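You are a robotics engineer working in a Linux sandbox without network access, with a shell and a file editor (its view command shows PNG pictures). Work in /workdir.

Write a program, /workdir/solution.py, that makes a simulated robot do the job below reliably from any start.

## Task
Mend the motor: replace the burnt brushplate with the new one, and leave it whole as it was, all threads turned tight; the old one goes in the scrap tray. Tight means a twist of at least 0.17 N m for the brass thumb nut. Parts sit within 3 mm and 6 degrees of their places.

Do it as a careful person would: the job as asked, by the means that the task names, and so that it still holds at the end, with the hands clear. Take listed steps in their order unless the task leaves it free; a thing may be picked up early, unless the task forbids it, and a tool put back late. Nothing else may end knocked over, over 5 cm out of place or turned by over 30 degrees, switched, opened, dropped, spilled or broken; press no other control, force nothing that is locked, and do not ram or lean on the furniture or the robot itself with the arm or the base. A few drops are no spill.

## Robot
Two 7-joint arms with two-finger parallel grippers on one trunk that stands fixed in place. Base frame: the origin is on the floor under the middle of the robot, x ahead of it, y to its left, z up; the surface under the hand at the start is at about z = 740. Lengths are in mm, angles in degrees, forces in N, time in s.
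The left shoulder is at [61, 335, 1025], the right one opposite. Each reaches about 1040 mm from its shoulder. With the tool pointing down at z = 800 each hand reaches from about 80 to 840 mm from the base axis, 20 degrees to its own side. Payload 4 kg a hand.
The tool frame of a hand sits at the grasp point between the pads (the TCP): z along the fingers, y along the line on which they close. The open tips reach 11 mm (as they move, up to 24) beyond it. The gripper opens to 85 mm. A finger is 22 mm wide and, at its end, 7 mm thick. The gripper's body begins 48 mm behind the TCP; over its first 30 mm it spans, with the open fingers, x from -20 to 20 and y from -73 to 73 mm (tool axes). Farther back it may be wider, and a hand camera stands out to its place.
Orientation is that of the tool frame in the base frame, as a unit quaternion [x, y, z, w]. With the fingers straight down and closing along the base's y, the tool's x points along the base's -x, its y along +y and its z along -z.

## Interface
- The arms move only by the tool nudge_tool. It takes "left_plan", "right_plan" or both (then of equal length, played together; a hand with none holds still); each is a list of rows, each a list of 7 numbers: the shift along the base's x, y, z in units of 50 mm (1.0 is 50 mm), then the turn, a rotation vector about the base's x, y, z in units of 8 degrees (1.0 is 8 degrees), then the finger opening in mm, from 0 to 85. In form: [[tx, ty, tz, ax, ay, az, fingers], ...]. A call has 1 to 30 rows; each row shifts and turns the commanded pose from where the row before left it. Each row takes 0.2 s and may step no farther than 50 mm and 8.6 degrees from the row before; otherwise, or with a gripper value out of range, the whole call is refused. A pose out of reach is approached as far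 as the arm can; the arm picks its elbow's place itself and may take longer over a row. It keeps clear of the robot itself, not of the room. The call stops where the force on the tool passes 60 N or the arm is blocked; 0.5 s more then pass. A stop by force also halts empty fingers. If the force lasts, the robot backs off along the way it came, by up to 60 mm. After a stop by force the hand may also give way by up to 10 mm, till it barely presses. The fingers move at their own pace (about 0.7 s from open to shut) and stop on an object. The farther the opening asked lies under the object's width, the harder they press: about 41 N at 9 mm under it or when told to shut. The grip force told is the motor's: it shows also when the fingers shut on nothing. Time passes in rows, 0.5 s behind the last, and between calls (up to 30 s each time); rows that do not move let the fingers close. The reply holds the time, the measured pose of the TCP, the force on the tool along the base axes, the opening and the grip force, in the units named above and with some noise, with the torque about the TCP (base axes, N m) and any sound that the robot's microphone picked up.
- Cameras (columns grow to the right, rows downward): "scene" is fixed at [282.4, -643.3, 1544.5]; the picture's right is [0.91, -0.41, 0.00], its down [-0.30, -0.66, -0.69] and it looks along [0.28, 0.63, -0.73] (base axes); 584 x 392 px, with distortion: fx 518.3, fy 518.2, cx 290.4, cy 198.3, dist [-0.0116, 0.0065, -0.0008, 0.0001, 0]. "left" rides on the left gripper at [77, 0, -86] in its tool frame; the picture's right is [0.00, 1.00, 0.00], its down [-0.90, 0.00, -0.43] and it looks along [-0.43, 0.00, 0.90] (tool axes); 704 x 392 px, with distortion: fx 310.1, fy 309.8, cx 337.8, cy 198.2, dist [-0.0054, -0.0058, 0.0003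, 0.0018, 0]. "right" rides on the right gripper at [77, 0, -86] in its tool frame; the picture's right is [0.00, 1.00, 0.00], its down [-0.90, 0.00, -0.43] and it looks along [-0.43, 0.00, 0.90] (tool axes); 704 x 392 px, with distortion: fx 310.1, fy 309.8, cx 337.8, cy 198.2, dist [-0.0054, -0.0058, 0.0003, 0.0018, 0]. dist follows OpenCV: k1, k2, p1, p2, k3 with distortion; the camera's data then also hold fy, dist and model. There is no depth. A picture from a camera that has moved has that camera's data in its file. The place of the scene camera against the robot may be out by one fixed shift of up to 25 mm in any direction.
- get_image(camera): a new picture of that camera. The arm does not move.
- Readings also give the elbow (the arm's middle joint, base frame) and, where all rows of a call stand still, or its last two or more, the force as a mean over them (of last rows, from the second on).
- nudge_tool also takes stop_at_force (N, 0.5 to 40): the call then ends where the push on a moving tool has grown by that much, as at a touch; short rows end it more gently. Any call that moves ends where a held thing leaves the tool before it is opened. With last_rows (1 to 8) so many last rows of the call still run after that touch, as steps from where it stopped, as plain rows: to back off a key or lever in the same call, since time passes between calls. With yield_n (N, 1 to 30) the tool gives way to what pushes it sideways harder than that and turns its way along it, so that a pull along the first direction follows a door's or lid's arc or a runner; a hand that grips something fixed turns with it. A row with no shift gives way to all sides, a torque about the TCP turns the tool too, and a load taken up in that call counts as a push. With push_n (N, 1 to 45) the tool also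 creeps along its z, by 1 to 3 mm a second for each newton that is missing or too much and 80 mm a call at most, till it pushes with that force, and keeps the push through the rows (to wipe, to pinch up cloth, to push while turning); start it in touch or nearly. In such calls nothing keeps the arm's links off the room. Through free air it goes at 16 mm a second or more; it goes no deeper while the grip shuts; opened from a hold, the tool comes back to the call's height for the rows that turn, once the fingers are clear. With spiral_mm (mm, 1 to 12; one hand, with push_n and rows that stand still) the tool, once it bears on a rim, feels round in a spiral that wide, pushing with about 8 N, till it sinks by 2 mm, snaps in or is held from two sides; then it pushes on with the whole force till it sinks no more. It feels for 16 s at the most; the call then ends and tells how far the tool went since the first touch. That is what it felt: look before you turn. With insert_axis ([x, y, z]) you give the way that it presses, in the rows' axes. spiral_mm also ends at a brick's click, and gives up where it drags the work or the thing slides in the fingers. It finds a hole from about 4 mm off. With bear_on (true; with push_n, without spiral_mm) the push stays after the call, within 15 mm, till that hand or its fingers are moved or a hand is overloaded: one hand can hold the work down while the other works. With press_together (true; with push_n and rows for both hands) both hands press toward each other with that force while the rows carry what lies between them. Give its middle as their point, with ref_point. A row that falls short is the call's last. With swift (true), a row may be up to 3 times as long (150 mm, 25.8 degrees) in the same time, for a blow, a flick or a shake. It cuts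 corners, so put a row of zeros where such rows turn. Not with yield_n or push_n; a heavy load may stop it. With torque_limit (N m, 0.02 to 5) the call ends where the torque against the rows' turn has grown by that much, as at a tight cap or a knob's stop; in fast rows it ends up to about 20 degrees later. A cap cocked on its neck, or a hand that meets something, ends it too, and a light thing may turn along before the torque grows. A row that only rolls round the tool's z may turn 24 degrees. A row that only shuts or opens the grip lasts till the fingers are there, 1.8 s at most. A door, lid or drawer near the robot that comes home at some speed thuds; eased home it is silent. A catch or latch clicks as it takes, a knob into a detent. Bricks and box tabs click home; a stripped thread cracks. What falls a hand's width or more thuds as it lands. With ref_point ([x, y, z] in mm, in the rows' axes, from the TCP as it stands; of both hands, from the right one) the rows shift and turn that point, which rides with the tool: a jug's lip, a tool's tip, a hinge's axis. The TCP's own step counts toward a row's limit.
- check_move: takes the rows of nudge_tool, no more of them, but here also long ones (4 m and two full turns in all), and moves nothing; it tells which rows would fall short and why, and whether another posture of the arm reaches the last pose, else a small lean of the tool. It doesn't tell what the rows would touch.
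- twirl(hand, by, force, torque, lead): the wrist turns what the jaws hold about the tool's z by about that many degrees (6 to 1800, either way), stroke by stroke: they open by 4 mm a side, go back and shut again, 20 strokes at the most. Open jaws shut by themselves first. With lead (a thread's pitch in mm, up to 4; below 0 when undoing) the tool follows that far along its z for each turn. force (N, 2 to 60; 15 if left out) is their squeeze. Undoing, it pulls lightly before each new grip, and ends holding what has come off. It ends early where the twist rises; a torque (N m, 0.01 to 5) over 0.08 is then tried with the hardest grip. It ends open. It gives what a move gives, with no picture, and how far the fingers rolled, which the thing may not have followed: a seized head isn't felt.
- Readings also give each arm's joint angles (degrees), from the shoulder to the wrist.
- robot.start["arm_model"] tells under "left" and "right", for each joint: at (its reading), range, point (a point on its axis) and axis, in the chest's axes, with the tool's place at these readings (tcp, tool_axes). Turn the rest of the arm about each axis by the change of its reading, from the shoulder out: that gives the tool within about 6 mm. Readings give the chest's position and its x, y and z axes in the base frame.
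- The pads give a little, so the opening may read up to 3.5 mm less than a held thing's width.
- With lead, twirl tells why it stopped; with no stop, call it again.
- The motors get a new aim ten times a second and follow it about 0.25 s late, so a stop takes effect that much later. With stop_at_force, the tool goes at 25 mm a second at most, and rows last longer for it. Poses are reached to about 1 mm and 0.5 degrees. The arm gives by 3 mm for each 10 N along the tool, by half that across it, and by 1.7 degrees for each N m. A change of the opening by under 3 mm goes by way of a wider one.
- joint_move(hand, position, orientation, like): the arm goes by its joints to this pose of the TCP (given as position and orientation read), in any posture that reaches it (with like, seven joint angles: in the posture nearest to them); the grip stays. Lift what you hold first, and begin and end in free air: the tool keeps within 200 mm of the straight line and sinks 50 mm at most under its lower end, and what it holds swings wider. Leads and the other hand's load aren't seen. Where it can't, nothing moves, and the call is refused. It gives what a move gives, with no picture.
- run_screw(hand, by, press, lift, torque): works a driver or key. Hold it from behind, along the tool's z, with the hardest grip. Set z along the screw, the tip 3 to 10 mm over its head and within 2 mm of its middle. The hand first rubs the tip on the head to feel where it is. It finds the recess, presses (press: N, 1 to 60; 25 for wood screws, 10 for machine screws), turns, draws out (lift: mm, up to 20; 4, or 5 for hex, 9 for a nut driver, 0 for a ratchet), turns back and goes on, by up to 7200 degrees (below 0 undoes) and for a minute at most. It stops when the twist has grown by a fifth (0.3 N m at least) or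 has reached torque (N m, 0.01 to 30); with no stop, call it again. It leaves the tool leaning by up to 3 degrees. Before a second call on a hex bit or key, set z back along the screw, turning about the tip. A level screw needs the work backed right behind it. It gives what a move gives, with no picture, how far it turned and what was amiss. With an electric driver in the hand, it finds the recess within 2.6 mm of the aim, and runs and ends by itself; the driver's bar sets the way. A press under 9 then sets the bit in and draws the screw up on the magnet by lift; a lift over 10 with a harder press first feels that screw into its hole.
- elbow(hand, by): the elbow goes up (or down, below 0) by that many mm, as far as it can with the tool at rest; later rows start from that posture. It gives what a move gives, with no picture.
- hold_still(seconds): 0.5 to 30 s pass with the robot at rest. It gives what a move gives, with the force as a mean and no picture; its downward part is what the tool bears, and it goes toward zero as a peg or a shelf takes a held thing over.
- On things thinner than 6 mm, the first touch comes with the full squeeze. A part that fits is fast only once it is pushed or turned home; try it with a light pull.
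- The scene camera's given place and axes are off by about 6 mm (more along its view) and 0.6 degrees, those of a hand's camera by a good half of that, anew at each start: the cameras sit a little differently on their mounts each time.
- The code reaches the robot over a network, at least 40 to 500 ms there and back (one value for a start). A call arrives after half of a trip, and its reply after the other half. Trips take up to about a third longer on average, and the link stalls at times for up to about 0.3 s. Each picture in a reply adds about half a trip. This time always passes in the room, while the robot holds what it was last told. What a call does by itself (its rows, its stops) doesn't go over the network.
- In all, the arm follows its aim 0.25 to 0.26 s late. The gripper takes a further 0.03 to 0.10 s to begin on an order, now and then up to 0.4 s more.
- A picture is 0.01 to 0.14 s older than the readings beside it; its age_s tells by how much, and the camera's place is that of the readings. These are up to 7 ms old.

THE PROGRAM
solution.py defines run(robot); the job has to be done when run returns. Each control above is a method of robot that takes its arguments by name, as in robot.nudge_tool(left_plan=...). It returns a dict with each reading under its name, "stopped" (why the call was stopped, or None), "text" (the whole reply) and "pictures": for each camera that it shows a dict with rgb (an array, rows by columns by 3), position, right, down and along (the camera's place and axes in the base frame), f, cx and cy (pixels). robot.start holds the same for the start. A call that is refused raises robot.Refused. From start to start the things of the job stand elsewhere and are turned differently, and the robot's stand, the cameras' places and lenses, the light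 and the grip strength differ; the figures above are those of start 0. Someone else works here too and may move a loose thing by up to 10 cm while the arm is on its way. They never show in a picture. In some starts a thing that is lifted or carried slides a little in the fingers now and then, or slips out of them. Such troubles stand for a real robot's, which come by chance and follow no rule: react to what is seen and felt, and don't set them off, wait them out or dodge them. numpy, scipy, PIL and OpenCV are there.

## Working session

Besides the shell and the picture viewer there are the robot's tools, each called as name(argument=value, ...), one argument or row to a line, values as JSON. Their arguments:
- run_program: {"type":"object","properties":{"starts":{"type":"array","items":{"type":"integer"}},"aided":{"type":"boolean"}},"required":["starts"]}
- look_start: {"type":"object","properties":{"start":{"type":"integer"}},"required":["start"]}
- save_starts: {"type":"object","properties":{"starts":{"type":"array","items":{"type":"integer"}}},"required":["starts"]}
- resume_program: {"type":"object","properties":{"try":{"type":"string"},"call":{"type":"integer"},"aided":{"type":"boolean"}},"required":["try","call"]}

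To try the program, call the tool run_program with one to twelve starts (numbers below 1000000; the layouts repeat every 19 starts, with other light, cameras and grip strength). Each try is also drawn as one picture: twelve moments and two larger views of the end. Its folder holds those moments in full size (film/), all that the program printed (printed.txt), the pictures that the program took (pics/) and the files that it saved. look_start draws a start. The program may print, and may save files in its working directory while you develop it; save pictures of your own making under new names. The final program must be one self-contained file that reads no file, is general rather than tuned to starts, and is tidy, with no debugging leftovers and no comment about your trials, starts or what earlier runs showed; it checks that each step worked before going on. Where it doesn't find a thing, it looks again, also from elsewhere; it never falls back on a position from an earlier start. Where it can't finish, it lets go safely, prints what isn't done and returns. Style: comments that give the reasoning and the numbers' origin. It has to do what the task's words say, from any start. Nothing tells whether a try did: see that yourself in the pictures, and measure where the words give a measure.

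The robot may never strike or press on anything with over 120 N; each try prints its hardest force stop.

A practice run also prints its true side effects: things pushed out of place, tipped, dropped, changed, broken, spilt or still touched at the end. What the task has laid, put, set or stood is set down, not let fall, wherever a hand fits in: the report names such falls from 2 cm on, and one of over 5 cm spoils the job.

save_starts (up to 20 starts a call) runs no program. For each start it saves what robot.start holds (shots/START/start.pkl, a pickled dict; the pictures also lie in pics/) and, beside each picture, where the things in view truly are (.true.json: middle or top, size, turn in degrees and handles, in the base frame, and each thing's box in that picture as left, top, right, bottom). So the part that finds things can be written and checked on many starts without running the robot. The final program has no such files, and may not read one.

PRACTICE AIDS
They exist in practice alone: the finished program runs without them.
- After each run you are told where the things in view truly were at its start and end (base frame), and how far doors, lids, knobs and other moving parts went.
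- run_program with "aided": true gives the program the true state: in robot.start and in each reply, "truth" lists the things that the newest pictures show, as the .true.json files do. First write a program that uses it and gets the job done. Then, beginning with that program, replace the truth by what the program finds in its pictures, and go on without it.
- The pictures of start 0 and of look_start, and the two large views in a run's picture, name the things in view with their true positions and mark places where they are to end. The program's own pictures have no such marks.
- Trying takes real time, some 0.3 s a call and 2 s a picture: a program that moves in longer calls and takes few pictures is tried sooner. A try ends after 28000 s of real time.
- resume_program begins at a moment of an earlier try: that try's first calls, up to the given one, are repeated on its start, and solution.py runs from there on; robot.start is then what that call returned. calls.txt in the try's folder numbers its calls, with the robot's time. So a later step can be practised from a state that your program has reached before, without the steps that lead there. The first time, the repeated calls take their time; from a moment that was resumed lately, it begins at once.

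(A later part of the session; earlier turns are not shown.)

```bash
cd /workdir && cat src/head.py src/arm.py
```

```text
"""Replaces the burnt brushplate of a motor that stands on the bench.

From the top the motor holds two brass thumb nuts, the cover, an insulating disc and the
brushplate, all threaded over two studs and the shaft. One arm takes them off and sets them
on the table, lays the burnt plate in the scrap tray and builds the motor up again round the
new one. The other arm only helps with what lies out of the first one's reach.

The holes leave about a millimetre of play, less than a hand camera is off on its mount. So
the camera is first calibrated on the nuts, and each part is measured again in the fingers
before it goes down. Parts are found by fitting edge models of them to the pictures.

Each step is checked by sight or by touch, and begun again if it did not work. A part that has
been moved or has slipped out is looked for, taken as it lies and set upright again first.

Lengths are in mm, angles in degrees, forces in N; places are in the base frame.
"""
import itertools
import re

import cv2
import numpy as np
from scipy.optimize import least_squares
from scipy.spatial.transform import Rotation


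# --------------------------------------------------------------------------- arms

class Trouble(Exception):
    """A step did not work; the message says what was seen or felt."""


def wrap(angle, period=360.0):
    return (angle + period / 2) % period - period / 2


def heading(degrees):
    return np.array([np.cos(np.radians(degrees)), np.sin(np.radians(degrees)), 0.0])


def bearing(vector):
    return np.degrees(np.arctan2(vector[1], vector[0]))


def up(mm):
    return np.array([0.0, 0.0, mm])


def at_height(point, z):
    return np.array([point[0], point[1], z], float)


def flat_distance(a, b):
    return float(np.hypot(a[0] - b[0], a[1] - b[1]))


FINGERS_DOWN = Rotation.from_quat([0, 1, 0, 0])


def attitude(yaw, pitch=0.0, roll=0.0):
    """Tool orientation. At yaw 0 the camera is on the robot's side of the hand;
    a positive pitch leans the fingertips away from the camera."""
    return Rotation.from_euler('ZYX', [yaw, -pitch, roll], degrees=True) * FINGERS_DOWN


def leaning(tilt, direction):
    """The turn that tips the vertical towards a heading."""
    return Rotation.from_rotvec(tilt * heading(direction + 90), degrees=True)


def angles_of(orientation):
    return (orientation * FINGERS_DOWN.inv()).as_euler('ZYX', degrees=True) * [1, -1, 1]


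def angles_near(orientation, yaw):
    """The same with the yaw counted on through whole turns, to lie near the given one."""
    angles = angles_of(orientation)
    angles[0] = yaw + wrap(angles[0] - yaw)
    return angles


def tip_reach(opening):
    """How far the fingertips stand out beyond the TCP (felt on a flat surface)."""
    return float(np.interp(opening, [12, 25, 31, 50, 68, 85], [24.3, 23.8, 23.1, 20.9, 16.7, 10.6]))


class Arm:
    """One arm, steered by absolute poses. Rows count from the commanded pose, which each move
    misses by a new small error. Correcting a single miss would only carry it into the next
    move, so the commanded pose is tracked here and drawn towards the readings by degrees."""

    WRIST = 309.5       # wrist centre behind the TCP (arm model)
    SPAN = 728.0        # shoulder to wrist centre: 735 at full stretch, less a margin
    FOLDED = 260.0      # the same with the elbow bent to its end, plus a margin
    POSTURE = (14, 12, -25, 80, 5, 89, 145)     # elbow up, forearm inwards, fingers down
    FAST_MISS, SLOW_MISS = 1.4, 0.4     # scatter of the readings after a free and a feeling move

    def __init__(self, robot, name):
        self.robot, self.name = robot, name
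        self.side = 1 if name == 'left' else -1
        self.shoulder = np.array([60.0, 335.0 * self.side, 1025.0])
        self.reply = robot.start
        self.opening = 85.0
        self.aim, self.doubt = self.position, self.FAST_MISS ** 2
        self.angles = angles_near(self.orientation, self.wound_yaw())
        self.model, self.stuck = robot.start['arm_model'][name], False
        self.shifts, self.mount_fix, self.calibrated = [], np.zeros(6), False
        self.load = None        # the part between the fingers

    def read(self, key):
        return np.array(self.reply[f'{self.name}_{key}'], float)

    @property
    def position(self):
        return self.read('position')

    @property
    def orientation(self):
        return Rotation.from_quat(self.read('orientation'))

    @property
    def gap(self):
        return float(self.read('finger_gap'))

    @property
    def yaw(self):
        return self.angles[0]

    def carried(self, part):
        """The pose of the held part."""
        return Pose(self.position, self.orientation) * part.held

    def spare_reach(self, point, angles=(0.0,)):
        wrist = point - self.WRIST * attitude(*angles).apply([0, 0, 1])
        return self.SPAN - np.linalg.norm(wrist - self.shoulder)

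    def within_reach(self, point):
        """The point, drawn in towards the shoulder as far as an upright hand needs it."""
        rise = point[2] + self.WRIST - self.shoulder[2]
        most = np.sqrt(self.SPAN ** 2 - rise ** 2)
        out = np.array(point, float) - at_height(self.shoulder, point[2])
        return point - out * max(0.0, 1 - most / np.linalg.norm(out))

    def wound_yaw(self):
        """The hand's yaw as the last joint tells it, which reads about 170 at the arm's bearing."""
        return bearing(self.aim - self.shoulder) + self.side * (170 - self.read('joint angles')[6])

    def yaw_range(self, point):
        """Yaws that keep the last joint inside its +-175 degrees; the elbow gives way near the ends."""
        ends = bearing(point - self.shoulder) + self.side * np.array([6.0, 328.0])
        return ends.min(), ends.max()

    def unwound(self, yaw, point):
        """The same heading as a yaw inside the wrist's range, or None."""
        low, high = self.yaw_range(point)
        yaw = low + (yaw - low) % 360
        return yaw if yaw <= high else None

    def easy_yaw(self, point):
        """The yaw nearest to 'camera towards the robot' that the wrist allows."""
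        return float(np.clip(0.0, *self.yaw_range(point)))

    def adopt_reading(self):
        self.aim, self.angles, self.doubt = self.position, angles_near(self.orientation, self.yaw), 1.0

    def track(self, scatter):
        """A Kalman step; `doubt` is the variance of the tracked pose, and grows with each move."""
        self.doubt += 0.15 ** 2
        gain = self.doubt / (self.doubt + scatter ** 2)
        self.aim, self.doubt = self.aim + gain * (self.position - self.aim), self.doubt * (1 - gain)

    def plan(self, poses):
        """The rows that go through these (position, angles, opening) poses."""
        rows = []
        for (p0, a0, _), (p1, a1, opening) in zip([(self.aim, self.angles, None)] + poses, poses):
            turn = (attitude(*a1) * attitude(*a0).inv()).as_rotvec(degrees=True)
            rows.append([float(x) for x in (*np.round((p1 - p0) / 50, 9), *np.round(turn / 8, 9), opening)])
        return {self.name + '_plan': rows}

    def play(self, poses, **options):
        """Goes through the poses, one a row. Returns why it stopped early, or None."""
        for first in range(0, len(poses), 30):
            batch = poses[first:first + 30]
            path = [(self.aim, self.angles, self.opening)] + batch
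            self.reply = self.robot.nudge_tool(**self.plan(batch), **options)
            stopped = self.reply['stopped']
            row = re.search(r'row (\d+)', stopped or '')
            last = min(int(row.group(1)), len(batch)) if row else len(batch)
            self.aim, self.angles, self.opening = path[last]
            if not stopped:
                continue
            # The reply tells where the commanded pose is left: on the row's line, or at the reading.
            step = self.aim - path[last - 1][0]
            if "row's line" in stopped and step.any():
                self.aim = self.aim + step * ((self.position - self.aim) @ step) / (step @ step)
            else:
                self.adopt_reading()
            return stopped.split(';')[0]
        return None

    def line(self, to=None, yaw=None, pitch=0.0, roll=0.0, opening=None, step=45.0):
        """Poses of a straight move; without a yaw the orientation stays."""
        to = self.aim if to is None else np.array(to, float)
        angles = self.angles if yaw is None else np.array([yaw, pitch, roll], float)
        count = int(np.ceil(max(1.0, np.linalg.norm(to - self.aim) / step,
                                np.abs(angles - self.angles).sum() / 8.4)))
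        return [(self.aim + (to - self.aim) * k, self.angles + (angles - self.angles) * k,
                 self.opening if opening is None else opening) for k in np.arange(1, count + 1) / count]

    def can_go(self, points, angles):
        poses = [(point, angles, self.opening) for point in points]
        return 'fall short' not in self.robot.check_move(**self.plan(poses))['text']

    def go(self, to=None, yaw=None, pitch=0.0, roll=0.0, opening=None, step=45.0):
        """A move through free air, checked against the readings."""
        poses = self.line(to, yaw, pitch, roll, opening, step)
        goal, angles, opening = poses[-1]
        for _ in range(3):
            stopped = self.play(poses + poses[-1:])
            if stopped:
                raise Trouble(f'{self.name} arm {stopped}')
            askew = np.degrees((self.orientation * attitude(*angles).inv()).magnitude())
            if np.linalg.norm(self.position - goal) < 5 * self.FAST_MISS and askew < 2:
                self.track(self.FAST_MISS)
                return
            self.rest(2)
            self.adopt_reading()
            if np.linalg.norm(self.read('wrist_force')) > 10:
                raise Trouble(f'{self.name} arm meets something at {np.round(self.position)}')
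            poses = self.line(goal, *angles, opening, step)
        self.stuck = True
        raise Trouble(f'{self.name} arm does not reach {np.round(goal)}')

    def is_contorted(self):
        """With the shoulder turned over backwards, the first joint runs into its end on the way
        inwards. After leaning, the wrist may come back flipped: the last joint is then half a turn out."""
        first, second = self.read('joint angles')[:2]
        return self.stuck or abs(first) > 100 or second < -5 or abs(self.yaw - self.wound_yaw()) > 60

    def tool_at(self, joints):
        """The tool's pose at these joint angles, by the arm model."""
        model = self.model
        tool = Pose(model['tcp'], Rotation.from_matrix(np.transpose(model['tool_axes'])))
        for point, axis, change in list(zip(model['point'], model['axis'], joints - model['at']))[::-1]:
            turn = Rotation.from_rotvec(np.multiply(axis, change), degrees=True)
            tool = Pose(point - turn.apply(point), turn) * tool
        return Pose(self.reply['chest position'], Rotation.from_matrix(np.transpose(self.reply['chest axes']))) * tool

    def unwind(self):
        """Goes into the usual posture. A flipped wrist follows the upper joints, and turns over
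        while it is nearly straight. The steps are small, since wide swings would be refused."""
        now, usual = self.read('joint angles'), self.POSTURE
        turn_over = [[*usual[:4], *now[4:]], [*usual[:4], now[4], -10, now[6]], [*usual[:5], 10, usual[6]]]
        way = np.array([now, *(turn_over if now[5] < 0 else []), usual])
        for a, b in zip(way, way[1:]):
            for joints in np.linspace(a, b, int(np.abs(b - a).max() / 45) + 2)[1:]:
                tool = self.tool_at(joints)
                self.reply = self.robot.joint_move(hand=self.name, position=tool.origin.tolist(),
                                                   orientation=tool.turn.as_quat().tolist(), like=joints.tolist())
                self.adopt_reading()
        self.angles, self.stuck = angles_near(self.orientation, self.wound_yaw()), False

    def rest(self, rows=2, opening=None):
        """Stands still; the reply's force is then a mean."""
        self.play([(self.aim, self.angles, self.opening if opening is None else opening)] * rows)

    def feel(self, to, force, step=2.0):
        """A slow straight move that ends at a touch. Tells whether there was one."""
        stopped = self.play(self.line(to, step=step), stop_at_force=force)
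        if stopped and 'force' not in stopped:
            raise Trouble(f'{self.name} arm {stopped}')
        if np.linalg.norm(self.read('wrist_force')) < 2.5:      # more would bend the arm
            self.track(self.SLOW_MISS)
        return bool(stopped)

    def twirl(self, by, torque):
        """Turns a nut with the hardest grip, and ends open. Tells whether the torque was reached."""
        self.reply = self.robot.twirl(hand=self.name, by=by, force=40, torque=torque, lead=float(np.sign(by)) * PITCH)
        self.adopt_reading()
        self.opening = self.gap
        return 'rose to the torque' in self.reply['text']

    def shift_of(self, picture):
        """What takes a picture's given place into the frame of the arm's readings: one fixed shift
        along the base's axes and one along the camera's own. Each picture measures their sum anew."""
        axes, sums = zip(*self.shifts)
        both = np.linalg.lstsq(np.vstack([np.hstack([np.eye(3), a.T]) for a in axes]), np.ravel(sums), rcond=0.02)[0]
        return both[:3] + both[3:] @ camera_axes(picture)

    def view(self, picture):
        self.shifts.append((camera_axes(picture), self.position - tool_by_camera(picture).origin))
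        return View(picture, self.gap, self.shift_of(picture), self.mount_fix)

    def look(self):
        return self.view(self.robot.get_image(camera=self.name)['pictures'][self.name])

    def calibrate(self, views, sightings, marks, pose):
        """Fits the camera's mount to the pixels at which the same marks, of a part at a known
        height, were seen with the hand at several yaws. Returns the part's pose."""
        views = [View(view.source, None, self.shift_of(view.source)) for view in views]
        # The mount is good to about 3 mm and 0.4 degrees, a mark to about 0.2 pixels.
        prior = 0.2 / np.array([3, 3, 5, 0.4, 0.4, 0.4])

        def misfit(x):
            place = pose.nudged([x[6], x[7], 0, 0, 0, x[8]])
            for view in views:
                view.correct(x[:6])
            gaps = [view.project(place(marks)) - pixels for view, pixels in zip(views, sightings)]
            return np.concatenate([x[:6] * prior, np.ravel(gaps)])

        best = least_squares(misfit, least_squares(misfit, np.zeros(9)).x, loss='soft_l1', f_scale=0.5)
        if np.percentile(np.abs(best.fun[6:]), 80) > 1.0:
            raise Trouble(f'the pictures of the {self.name} camera disagree')
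        self.mount_fix, self.calibrated = best.x[:6], True
        return pose.nudged([best.x[6], best.x[7], 0, 0, 0, best.x[8]])
```

```bash
cd /workdir && cat src/vision.py src/parts.py
```

```text
# ------------------------------------------------------------------------- vision

LEVEL, UPSIDE_DOWN = Rotation.identity(), Rotation.from_euler('y', 180, degrees=True)


class Pose:
    """A frame: a part's has its origin in the middle of its underside."""

    def __init__(self, origin, turn=None, yaw=0.0):
        self.origin = np.array(origin, float)
        self.turn = Rotation.from_euler('z', yaw, degrees=True) if turn is None else turn

    def __call__(self, points):
        return self.turn.apply(points) + self.origin

    def __mul__(self, other):
        return Pose(self(other.origin), self.turn * other.turn)

    def inverse(self):
        return Pose(-self.turn.inv().apply(self.origin), self.turn.inv())

    def nudged(self, step):
        """Shifted (mm) and turned about its origin (degrees), along the base's axes."""
        return Pose(self.origin + step[:3], Rotation.from_rotvec(step[3:], degrees=True) * self.turn)

    @property
    def axis(self):
        return self.turn.apply([0, 0, 1])

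    @property
    def tilt(self):
        return float(np.degrees(np.arccos(np.clip(self.axis[2], -1, 1))))

    @property
    def yaw(self):
        return float(wrap(bearing(self.turn.apply([0, 1, 0])) - 90))


class Shape:
    """A part as the edges that it shows: upright cylinders (x, y, radius, bottom, top),
    which also hide what is behind them, holes (x, y, radius, z) and straight lines."""

    def __init__(self, drums, holes=(), lines=()):
        self.drums, self.holes, self.lines = list(drums), list(holes), list(lines)
        self.radius = max(np.hypot(x, y) + r for x, y, r, _, _ in self.drums)
        self.height = max([drum[4] for drum in self.drums] + [end[2] for line in self.lines for end in line])

    def edges(self, eye):
        """Points and directions of the edges that an eye (in the part's frame) can see."""
        points, directions = [], []
        circles = self.holes + [(x, y, r, z) for x, y, r, *ends in self.drums for z in ends]
        for x, y, r, z in circles:
            a = np.linspace(0, 2 * np.pi, int(20 + 1.6 * r), endpoint=False)
            points.append(np.column_stack([x + r * np.cos(a), y + r * np.sin(a), z + 0 * a]))
            directions.append(np.column_stack([-np.sin(a), np.cos(a), 0 * a]))
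        lines = list(self.lines)
        for x, y, r, bottom, top in self.drums:
            aside = np.degrees(np.arccos(min(1.0, r / flat_distance(eye, (x, y)))))
            for sign in (-1, 1):
                limb = r * heading(bearing(eye - [x, y, 0]) + sign * aside) + [x, y, 0]
                lines.append((limb + up(bottom), limb + up(top)))
        for a, b in np.array(lines, float):
            count = int(np.linalg.norm(b - a) / 2.5)
            points.append(a + np.outer((np.arange(count) + 0.5) / max(count, 1), b - a))
            directions.append(np.tile((b - a) / np.linalg.norm(b - a), (count, 1)))
        points, directions = np.vstack(points), np.vstack(directions)
        seen = ~self.hides(points, eye)
        return points[seen], directions[seen]

    def hides(self, points, eye, margin=-0.3):
        """Which points have one of the cylinders between them and the eye."""
        hidden = np.zeros(len(points), bool)
        ray = eye - points
        rise = np.where(np.abs(ray[:, 2]) < 1e-6, 1e-6, ray[:, 2])
        for x, y, r, bottom, top in self.drums:
            ends = np.sort([(z - points[:, 2]) / rise for z in (bottom - margin, top + margin)], axis=0)
            first, last = np.clip(ends, 0, 1)
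            out = points[:, :2] - [x, y]
            nearest = np.clip(-(out * ray[:, :2]).sum(1) / (ray[:, :2] ** 2).sum(1), first, last)
            hidden |= (last > first) & (np.hypot(*(out + nearest[:, None] * ray[:, :2]).T) < r + margin)
        return hidden


def best_fit(fits):
    """Of (pose, support) pairs, the one with the most support."""
    return max(fits, key=lambda found: found[1], default=(None, 0.0))


def sample(image, pixels):
    pixels = pixels.astype(np.float32)
    return cv2.remap(image, pixels[..., 0], pixels[..., 1], cv2.INTER_LINEAR)


def camera_axes(picture):
    return np.array([picture[key] for key in ('right', 'down', 'along')], float)


def tool_by_camera(picture):
    """The tool frame that a hand camera's given place implies (mount data from the manual)."""
    axes = np.array([[0, -0.903, -0.43], [1, 0, 0], [0, -0.43, 0.903]]) @ camera_axes(picture)
    return Pose(picture['position'] - np.array([77, 0, -86]) @ axes, Rotation.from_matrix(axes.T))


class View:
    """A picture with its camera. For a hand camera, `gap` is the finger opening, `shift` takes
    the given place into the frame of the arm's readings, and `fix` corrects the mount: place
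    (mm) and axes (degrees), along the camera's own axes."""

    def __init__(self, picture, gap=None, shift=np.zeros(3), fix=np.zeros(6)):
        self.source, self.picture = picture, dict(picture, position=picture['position'] + shift)
        self.given = camera_axes(picture)
        self.correct(fix)
        rgb = np.asarray(picture['rgb'], np.float32)
        # The grey table fills most of the upper half: it gives the white balance.
        upper = rgb[:len(rgb) * 3 // 5].reshape(-1, 3)
        upper = upper[upper.sum(1) >= np.percentile(upper.sum(1), 40)]
        self.colour = cv2.GaussianBlur(rgb / np.median(upper, axis=0), (0, 0), 0.7)
        self.slopes = [cv2.Sobel(self.colour, cv2.CV_32F, dx, 1 - dx, scale=1 / 8) for dx in (1, 0)]
        self.usable = np.zeros(rgb.shape[:2], np.uint8)
        self.usable[3:-3, 3:-3] = 1
        if gap is not None:
            self.blank_fingers(gap)

    def correct(self, fix):
        self.eye = self.picture['position'] + fix[:3] @ self.given
        self.axes = Rotation.from_rotvec(fix[3:], degrees=True).as_matrix() @ self.given

    def project(self, points):
        p = self.picture
        q = (points - self.eye) @ self.axes.T
        depth = np.maximum(q[..., 2], 1.0)
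        x, y = np.clip(q[..., 0] / depth, -2, 2), np.clip(q[..., 1] / depth, -2, 2)
        k1, k2, p1, p2, k3 = p.get('dist', np.zeros(5))
        r2 = x * x + y * y
        radial = 1 + r2 * (k1 + r2 * (k2 + r2 * k3))
        u = x * radial + 2 * p1 * x * y + p2 * (r2 + 2 * x * x)
        v = y * radial + 2 * p2 * x * y + p1 * (r2 + 2 * y * y)
        return np.stack([p['f'] * u + p['cx'], p.get('fy', p['f']) * v + p['cy']], axis=-1)

    def blank_fingers(self, gap):
        """Each finger is a pad (22 mm wide, 7 thick) on a linkage that widens upwards."""
        self.tool = tool_by_camera(self.picture)
        tip, inner = tip_reach(gap), gap / 2
        pad = [(x, y, z) for x in (-11.5, 11.5) for y, z in
               ((inner, tip), (inner + 8, tip), (inner, tip - 60), (inner + 16, tip - 20), (inner + 16, tip - 60))]
        link = [(x, y, z) for x in (-16, 16) for y, z in
                ((inner + 3, tip - 38), (inner + 27, tip - 40), (inner + 3, -60), (70, -48), (70, -70))]
        for side in (-1, 1):
            for corners in (pad, link):
                pixels = self.project(self.tool(np.array(corners) * [1, side, 1]))
                hull = cv2.convexHull(np.round(pixels).astype(np.int32))
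                cv2.fillConvexPoly(self.usable, hull, 0)
                cv2.polylines(self.usable, [hull], True, 0, 5)

    def shows(self, pixels):
        return sample(self.usable, pixels) > 0

    def outline(self, shape, pose, others=()):
        """A shape's visible edge points: in its own frame, as pixels, and their normals."""
        points, directions = shape.edges(pose.inverse()(self.eye))
        pixels = self.project(pose(points))
        along = self.project(pose(points + 0.1 * directions)) - pixels
        normals = along[:, ::-1] * [1, -1] / np.maximum(np.hypot(*along.T), 1e-9)[:, None]
        seen = self.shows(pixels[None])[0]
        for other, place in others:
            back = place.inverse()
            seen &= ~other.hides(back(pose(points)), back(self.eye), margin=1.0)
        return points[seen], pixels[seen], normals[seen]

    def colours(self, points):
        """Colours at the points that the picture shows."""
        pixels = self.project(np.reshape(points, (1, -1, 3)))
        return sample(self.colour, pixels)[self.shows(pixels)]

    def plan(self, centre, span, cell=1.0, lean=LEVEL):
        """A square of a plane through `centre`: its points, their colours, and which show."""
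        steps = np.arange(-span, span + cell / 2, cell)
        points = np.stack(np.meshgrid(steps, steps, indexing='ij'), -1) @ lean.as_matrix().T[:2] + centre
        pixels = self.project(points)
        return points, sample(self.colour, pixels), self.shows(pixels)

    def snap(self, pixels, normals, reach):
        """For each point the offset along its normal to the best edge, and its weight."""
        offsets = np.arange(-reach - 1, reach + 1.01, 0.5)
        sx, sy = (sample(slope, pixels[:, None] + offsets[:, None] * normals[:, None]) for slope in self.slopes)
        across = ((sx * normals[:, :1, None] + sy * normals[:, 1:, None]) ** 2).mean(-1)
        square = (across / ((sx * sx + sy * sy).mean(-1) + 1e-12))[:, 1:-1]    # 1 where the edge runs as expected
        before, here, after = np.sqrt([across[:, :-2], across[:, 1:-1], across[:, 2:]])
        merit = np.sqrt(here) * square * ((here >= before) & (here > after)) * np.exp(-(offsets[1:-1] / reach) ** 2)
        best = np.arange(len(pixels)), merit.argmax(1)
        bend = np.minimum(before[best] - 2 * here[best] + after[best], -1e-9)
        offset = offsets[1:-1][best[1]] + np.clip(0.25 * (before[best] - after[best]) / bend, -0.5, 0.5)
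        clear = np.clip((here[best] - FAINT) / (CLEAR - FAINT), 0, 1)
        return offset, (merit[best] > 0) * clear * np.clip((square[best] - 0.6) / 0.3, 0, 1)

    def matches(self, shape, pose, others=()):
        """For each visible edge point, from 0 to 1, how clearly an edge shows within a pixel of it."""
        points, pixels, normals = self.outline(shape, pose, others)
        if len(points) < 25:
            return np.zeros(25)
        offset, weight = self.snap(pixels, normals, 2)
        return np.sqrt(weight) * (np.abs(offset) < 1.0)

    def fit(self, shape, pose, slack, others=(), reaches=(5, 3, 2, 2)):
        """The fitted pose and its support: the share of its edge points that were found."""
        pose = fit_edges([self], shape, pose, slack, others, reaches)
        return pose, float(self.matches(shape, pose, others).mean())

    def ring_scores(self, centre, span, radius, cell, lean):
        """The points of a plane near `centre`, and how well a circle of this radius shows round each."""
        points, colour, shown = self.plan(centre, span + radius + 3 * cell, cell, lean)
        colour = cv2.GaussianBlur(colour, (0, 0), 0.8)
        gx, gy = np.gradient(colour, axis=(0, 1))
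        xx, yy, xy = (gx * gx).mean(-1), (gy * gy).mean(-1), (gx * gy).mean(-1)
        scale = cv2.erode(shown.astype(np.uint8), np.ones((5, 5))) / (xx + yy + (2 * FAINT) ** 2)
        x, y = np.mgrid[(slice(-int(radius / cell) - 3, int(radius / cell) + 4),) * 2]
        ring, twice = np.exp(-(np.hypot(x, y) - radius / cell) ** 2 / 1.5), 2 * np.arctan2(y, x)
        return points, (cv2.filter2D(((xx - yy) * scale).astype(np.float32), -1, ring * np.cos(twice))
                        + cv2.filter2D((2 * xy * scale).astype(np.float32), -1, ring * np.sin(twice))) / ring.sum()

    def patches(self, centre, span, tint, least, cell=2.0, bridge=3):
        """Points of each patch of a colour, of at least that many square mm, on a level plane.
        Gaps of less than `bridge` cells count as part of it."""
        points, colour, shown = self.plan(centre, span, cell)
        mask = (has_tint(colour, tint) & shown).astype(np.uint8)
        mask = cv2.morphologyEx(mask, cv2.MORPH_CLOSE, np.ones((bridge, bridge)))
        count, labels, stats, _ = cv2.connectedComponentsWithStats(mask)
        return [points[labels == k] for k in range(1, count) if stats[k, cv2.CC_STAT_AREA] * cell ** 2 >= least]


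def find_circles(views, centre, span, radius, count=6, cell=1.0, lean=LEVEL):
    """(middle, score) of the circles of this radius that show best on a plane, near `centre`."""
    points, scores = zip(*(view.ring_scores(centre, span, radius, cell, lean) for view in views))
    # A view counts the less, the more nearly edge-on it sees the plane.
    facing = [max(0.01, lean.apply(up(1)) @ (view.eye - centre) / np.linalg.norm(view.eye - centre)) for view in views]
    points, score = points[0], np.average(scores, axis=0, weights=np.square(facing))
    peaks = ((score == cv2.dilate(score, np.ones((7, 7)))) & (score > 0.15)
             & (np.linalg.norm(points - centre, axis=-1) <= span))
    return sorted(zip(points[peaks], score[peaks]), key=lambda peak: -peak[1])[:count]


def fit_edges(views, shape, pose, slack, others, reaches):
    """Moves a pose till the shape's edges lie on the pictures'. `slack` tells how far it is likely
    to be off: x, y, z in mm, then the turns about them in degrees. In each round the edges are
    looked for up to one of the `reaches` (pixels) away. `others` are shapes that may hide it."""
    slack, step = np.array(slack, float), np.zeros(6)
    for reach in reaches:
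        stiffness, pull = np.eye(6), -step
        for view in views:
            points, pixels, normals = view.outline(shape, pose.nudged(step * slack), others)
            if len(points) < 25:
                continue
            offset, weight = view.snap(pixels, normals, reach)
            # Points far from their edge may have caught another one, so they count less.
            weight = np.sqrt(weight / (1 + (offset / (0.3 * reach)) ** 2))
            moved = [view.project(pose.nudged((step + 0.01 * k) * slack)(points)) - pixels for k in np.eye(6)]
            slopes = (np.array(moved) * normals).sum(-1).T * weight[:, None] / 0.01
            stiffness, pull = stiffness + slopes.T @ slopes, pull + slopes.T @ (offset * weight)
        step = step + np.linalg.solve(stiffness, pull)
    return pose.nudged(step * slack)


FAINT, CLEAR = 0.006, 0.035     # colour slopes (table greys a pixel) of its mottling and of a clear edge

# Ranges of red/green, blue/green and brightness, the table being (1, 1, 1).
TINTS = {'red': ((2.1, 99), (0.55, 1.6), (0.15, 9)), 'orange': ((1.42, 2.1), (0, 0.82), (0.2, 9)),
         'brass': ((1.02, 1.47), (0, 0.66), (0.12, 9)), 'blue': ((0, 0.82), (1.14, 9), (0.12, 9)),
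         'cream': ((0.95, 1.15), (0.78, 1.02), (0.95, 9)), 'grey': ((0.85, 1.15), (0.86, 1.22), (0.4, 9)),
         'black': ((0.7, 1.5), (0.6, 1.4), (0, 0.48)), 'glare': ((0.8, 1.3), (0, 1.2), (1.15, 9)),
         'pink': ((1.28, 99), (0.76, 1.6), (0.15, 9)), 'red brass': ((1.02, 99), (0, 0.52), (0.12, 9))}


def has_tint(colour, tint):
    green = np.maximum(colour[..., 1], 1e-3)
    measures = colour[..., 0] / green, colour[..., 2] / green, colour.mean(-1)
    return np.all([(low <= m) & (m <= high) for m, (low, high) in zip(measures, TINTS[tint])], axis=0)
# -------------------------------------------------------------------------- parts
# Sizes were measured in the hand camera's pictures and by touch. Each part's own frame is
# as it sits in the motor: the studs on y, the plate's red block on -x.

STUDS = (-38.0, 38.0)
BOSS_TOP, NUT_TOP = 110.6, 123.0        # over the table
PITCH, THREAD = 1.0, 6.0                # a nut has six turns to go


def rectangle(direction, inner, outer, half_width, z):
    out, side = heading(direction), half_width * heading(direction + 90)
    corners = [r * out + s * side + up(z) for r, s in ((inner, -1), (outer, -1), (outer, 1), (inner, 1))]
    return list(zip(corners, corners[1:] + corners[:1]))


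def ring_points(radius, z):
    return np.array([radius * heading(a) + up(z) for a in range(0, 360, 15)])


NUT = Shape([(0, 0, 7.0, 1.2, 15), (0, 0, 12.2, 15, 26)], [(0, 0, 3.18, 26), (0, 0, 3.18, 0)])
COVER = Shape([(0, 0, 50.45, 0, 24.7), (0, 0, 17.7, 24.7, 38.6)],
              [(0, y, 3.5, 24.7) for y in STUDS] + [(0, 0, 47.4, 0)])
DISC = Shape([(0, 0, 31, 0, 1.4), (0, 0, 9.9, 1.4, 10)], [(0, 0, 5.8, 10), (0, 0, 5.6, 0)])
PLATE = Shape([(0, 0, 44.2, 0, 3.0)],
              [(0, y, radius, z) for y, radius in zip((0, *STUDS), (15, 3.4, 3.4)) for z in (0, 3.0)],
              [line for a in (45, 135, 225, 315) for line in rectangle(a, 17.9, 33.7, 5.95, 15.2)]
              + rectangle(180, 31.9, 41.7, 7.75, 12.1))
BODY = Shape([(0, 0, 50, 0, 72)])


class Part:
    """What all loose parts share. The class attributes of each kind are:
    rim (radius and height of its plainest circle), face (points of its main colour), tints,
    width (between the pads), opening (to get round it), hold (TCP over its underside),
    grips (yaws of the hand against its own), seat (its underside over the table, in the
    motor), entry (how far over its seat it meets the studs or the shaft), yaw_slack (0 if
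    it is round) and least_support (the share of its edges that a true find shows)."""

    def __init__(self, name, pose, home=None):
        self.name, self.pose, self.home = name, pose, home
        self.held = None        # its pose in the tool frame while it is held
        self.lost = False       # if so, its pose is only where to begin looking
        self.fell = False       # it slipped out or was knocked, and has not been set down since

    @property
    def clearance(self):
        """How far the open hand draws back from the grip to be 6 mm clear of it."""
        return self.shape.height + tip_reach(self.opening) + 6 - self.hold

    def coloured(self, view, pose):
        colours = view.colours(pose(self.face))
        return len(colours) >= 8 and np.any([has_tint(colours, tint) for tint in self.tints], axis=0).mean() > 0.45

    def guesses(self, view, origin):
        """Poses at this place, with the yaws that the picture suggests."""
        return [Pose(origin, yaw=self.pose.yaw)]

    def settle(self, view, guess, others):
        """Fits a guess that rests on its level. A camera may be off by 10 mm along its view, so
        the height is left free, and then put right along the line of sight."""
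        pose, support = view.fit(self.shape, guess, [3, 3, 2, 0, 0, 10 if guess.tilt else self.yaw_slack], others)
        sunk, ray = guess.origin[2] - pose.origin[2], pose(up(self.rim[1])) - view.eye
        return pose.nudged([*ray * sunk / ray[2], 0, 0, 0]), support - 0.01 * abs(sunk)

    def search(self, view, near, span, others=()):
        """(pose, support) of each such part that rests on the level of `near`, within `span` of it."""
        radius, z = self.rim
        finds = []
        for centre, _ in find_circles([view], near + up(z), span, radius):
            if not self.coloured(view, Pose(centre - up(z))):
                continue
            level = best_fit(self.settle(view, guess, others) for guess in self.guesses(view, centre - up(z)))
            # It may lean on something, but only a clearly better fit tells so.
            pose, support = view.fit(self.shape, level[0], [3, 3, 3, 8, 8, self.yaw_slack], others, (7, 5, 3, 2, 2))
            finds.append((pose, support - 0.1) if pose.tilt > 4 and support - 0.1 > level[1] else level)
        return [found for found in finds if found[1] >= self.least_support]

    def seated(self, view):
        """Its home pose if the picture shows it sitting there, else None."""
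        pose, support = view.fit(self.shape, self.home, [2, 2, 3, 0, 0, 0], reaches=(3, 2, 2))
        shift = pose.origin - self.home.origin
        sits = support > 0.45 and np.hypot(*shift[:2]) < 2.0 and abs(shift[2]) < 2.0
        return self.home if sits and self.coloured(view, self.home) else None

    def is_home(self):
        askew = self.yaw_slack and abs(wrap(self.pose.yaw - self.home.yaw)) > 6
        return np.linalg.norm(self.pose.origin - self.home.origin) < 2.5 and self.pose.tilt < 4 and not askew


class Nut(Part):
    shape, rim, face, tints = NUT, (12.25, 26), ring_points(8, 26), ('brass', 'glare')
    width, opening, hold, grips = 24.5, 38.0, 36.0, range(0, 360, 30)
    seat, entry, yaw_slack, least_support = 97.0, 10.0, 0, 0.5
    head = up(20.5)     # the middle of its knurled head
    # How it can come to rest after a fall, as tilt and height of its origin: on the edges of
    # both shank and head, on the head's side, or upside down.
    fallen = ((70.5, 6.6), (90.0, 12.2), (180.0, 26.0))

    def fit_fallen(self, view, patch, others):
        """The fallen pose for a brass patch. Its edges are dull, so its silhouette counts as much."""
        middle = patch.mean(0)
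        around, _, shown = view.plan(middle, 40)
        around, ray = around[shown], view.eye - middle

        def covered(pose, points):
            return points[NUT.hides(pose.inverse()(points), pose.inverse()(view.eye), margin=0.0)]

        def overlap(pose):
            both = len(covered(pose, patch))
            return both / (len(covered(pose, around)) + len(patch) - both)

        guesses = []
        for tilt, z in self.fallen:
            for yaw in range(0, 360, 12 if tilt < 180 else 360):
                turn = Rotation.from_euler('ZY', [yaw, tilt], degrees=True)
                pose = Pose(at_height(middle + ray * 11 / ray[2] - turn.apply(up(17)), middle[2] + z), turn)
                guesses.append(Pose(pose.origin + middle - np.vstack([covered(pose, around), middle]).mean(0), turn))
        fits = [self.settle(view, guess, others) for guess in sorted(guesses, key=overlap)[-5:]]
        return best_fit((pose, (support + overlap(pose)) / 2) for pose, support in fits)

    def search(self, view, near, span, others=()):
        # Streaks of glare, up to 8 mm wide, cross a lying nut, but a brush holder may be as near
        # to it. In the tray it mirrors the red.
        patches = [patch for tint, bridge in (('brass', 9), ('brass', 3), ('red brass', 9))
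                   for patch in view.patches(near, span + 40, tint, 250, cell=1.0, bridge=bridge)]
        fallen = [self.fit_fallen(view, patch, others) for patch in patches if np.ptp(patch, axis=0).max() < 70]
        return super().search(view, near, span, others) + [found for found in fallen if found[1] > 0.58]

    @property
    def raised(self):
        return self.pose.origin[2] - self.home.origin[2]

    def put_on_stud(self, raised):
        self.pose = Pose(self.home(up(np.clip(raised, 0, THREAD))))

    def on_stud(self):
        aside = flat_distance(self.pose.origin, self.home.origin)
        return aside < 4 and self.raised < THREAD + 2 and self.pose.tilt < 10


class Flat(Part):
    """The parts that are threaded on. One that falls across the motor's edge may come to rest
    leaning or upside down. `any_grips` lists the yaws that hold it at all. `underside` gives
    width, opening and hold for a grip from below, and that grip's distance from the axis."""

    any_grips = range(0, 360, 15)

    def tumbled(self, views, planes, span, others):
        """(pose, merit) of the part either way up, its rim within 30 mm of one of the planes and
        within `span` of that plane's origin. The merit counts the edge points that are found against
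        those that are not, so the side that explains more wins; a true find has 0.6 to 2."""
        radius, z = self.rim

        def merit(pose):
            return np.mean([(view.matches(self.shape, pose, others) - 0.3).sum() for view in views]) / (2 * radius)

        def fitted(pose, yaw_slack):
            pose = fit_edges(views, self.shape, pose, [5, 5, 8, 12, 12, yaw_slack], others, (7, 5, 3, 2, 2))
            return pose, merit(pose)

        rims = [(Pose(centre, plane.turn), score) for plane in planes for height in range(-30, 31, 6)
                for centre, score in find_circles(views, plane(up(height)), span, radius, 3, 2.0, plane.turn)]
        rims = (rim for rim, _ in sorted(rims, key=lambda found: -found[1])
                if any(self.coloured(view, rim * Pose(up(-z))) for view in views))
        rims, finds = list(itertools.islice(rims, 12)), []
        for side in (Pose(up(-z)), Pose(up(0), UPSIDE_DOWN)):
            pose = best_fit(fitted(rim * side, 0) for rim in rims)[0]
            if pose:
                pose = max((pose * Pose(up(0), yaw=yaw) for yaw in range(0, 360, 4)), key=merit)
                # The cover's inner and outer rims can be taken for each other, at another height.
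                finds += [fitted(pose.nudged([0, 0, rise, 0, 0, 0]), self.yaw_slack) for rise in (-5, 0, 5)]
        return best_fit(finds)


class Underside(Part):
    """A flat part that lies on its face, as a thing to be gripped `offset` mm from its axis.
    Its frame is that of the grip, with z up."""

    grips = any_grips = (0, 180)

    def __init__(self, part, turn):
        self.width, self.opening, self.hold, offset = part.underside
        self.shape, self.seat, self.entry = part.shape, part.seat, part.entry
        self.frame = Pose(up(part.shape.height), UPSIDE_DOWN) * Pose(offset * heading(turn + 90), yaw=turn)
        super().__init__(part.name, part.pose * self.frame)
        self.fell = True


class Cover(Flat):
    shape, rim, face, tints = COVER, (50.45, 24.7), ring_points(30, 24.7), ('grey',)
    # Held by the boss, the fingers square to the studs: both holes then stay in view.
    width, opening, hold, grips = 36.0, 54.0, 49.0, (-90, 90)
    seat, entry, yaw_slack, least_support = 72.0, 14.0, 4, 0.45
    underside = 4.5, 26.0, 49.0, 48.5       # by the wall of the cup

    def guesses(self, view, origin):
        """The two holes are the darkest places on their circle."""
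        yaws = self.pose.yaw + np.arange(-90, 90, 1.5)
        holes = np.array([[origin + y * heading(a + 90) + up(24.7) for y in STUDS] for a in yaws])
        pixels = view.project(holes)
        dark = np.where(view.shows(pixels), sample(view.colour, pixels).mean(-1), 0.8).sum(1)
        return [Pose(origin, yaw=yaws[cv2.blur(dark[:, None], (1, 3)).argmin()])]

    def tumbled(self, views, planes, span, others):
        """It looks the same after half a turn, so it is taken to have turned the shorter way."""
        pose, merit = super().tumbled(views, planes, span, others)
        ways = [pose * Pose(up(0), yaw=turn) for turn in (0, 180) if pose]
        return min(ways, key=lambda way: (way.turn * self.pose.turn.inv()).magnitude(), default=None), merit


class Disc(Flat):
    shape, rim, face, tints = DISC, (31.0, 1.4), ring_points(22, 1.4), ('cream',)
    width, opening, hold, grips = 20.0, 36.0, 26.5, (-90, 90)
    seat, entry, yaw_slack, least_support = 90.0, 17.0, 0, 0.5
    underside = 62.0, 78.0, 20.8, 0.0       # across the rim


class Plate(Flat):
    shape, rim, face, tints = PLATE, (44.2, 3.0), ring_points(40.5, 3.0), ('orange',)
    # Held by the outer faces of two opposite brush holders.
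    width, opening, hold, grips = 68.0, 80.0, 21.2, (-135, -45, 45, 135)
    seat, entry, yaw_slack, least_support = 75.0, 32.0, 5, 0.45
    any_grips = grips
    underside = 34.0, 47.6, 29.0, 27.2      # one finger in the middle hole, between two brushes

    def guesses(self, view, origin):
        """The red block is the reddest place on its circle."""
        yaws = np.arange(0, 360, 3.0)
        block = np.array([[origin - 36 * heading(a + b) + up(12) for b in (-9, -3, 3, 9)] for a in yaws])
        red, green, blue = np.moveaxis(sample(view.colour, view.project(block)), -1, 0)
        redness = np.minimum(red / np.maximum(green, 0.02), 2.6) * (blue > 0.7 * green)
        return [Pose(origin, yaw=yaws[redness.sum(1).argmax()] + turn) for turn in (-5, 0, 5)]

    def marked(self, view, pose):
        """Whether the red block shows where this pose has it."""
        return has_tint(view.colours(pose(ring_points(2.5, 12) - [36, 0, 0])), 'pink').sum() > 12

    def seated(self, view):
        return super().seated(view) if self.marked(view, self.home) else None


class BurntPlate(Plate):
    """Black on the black motor, it shows there by little but its red block."""
    tints, least_support = ('black',), 0.25

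    def search(self, view, near, span, others=()):
        return [(pose, support) for pose, support in super().search(view, near, span, others)
                if support > 0.7 or self.marked(view, pose)]

    def seated(self, view):
        ways = (self.home * Pose([0, 0, 0], yaw=turn) for turn in (0, 180))
        return next((way for way in ways if self.coloured(view, way) and self.marked(view, way)), None)
```

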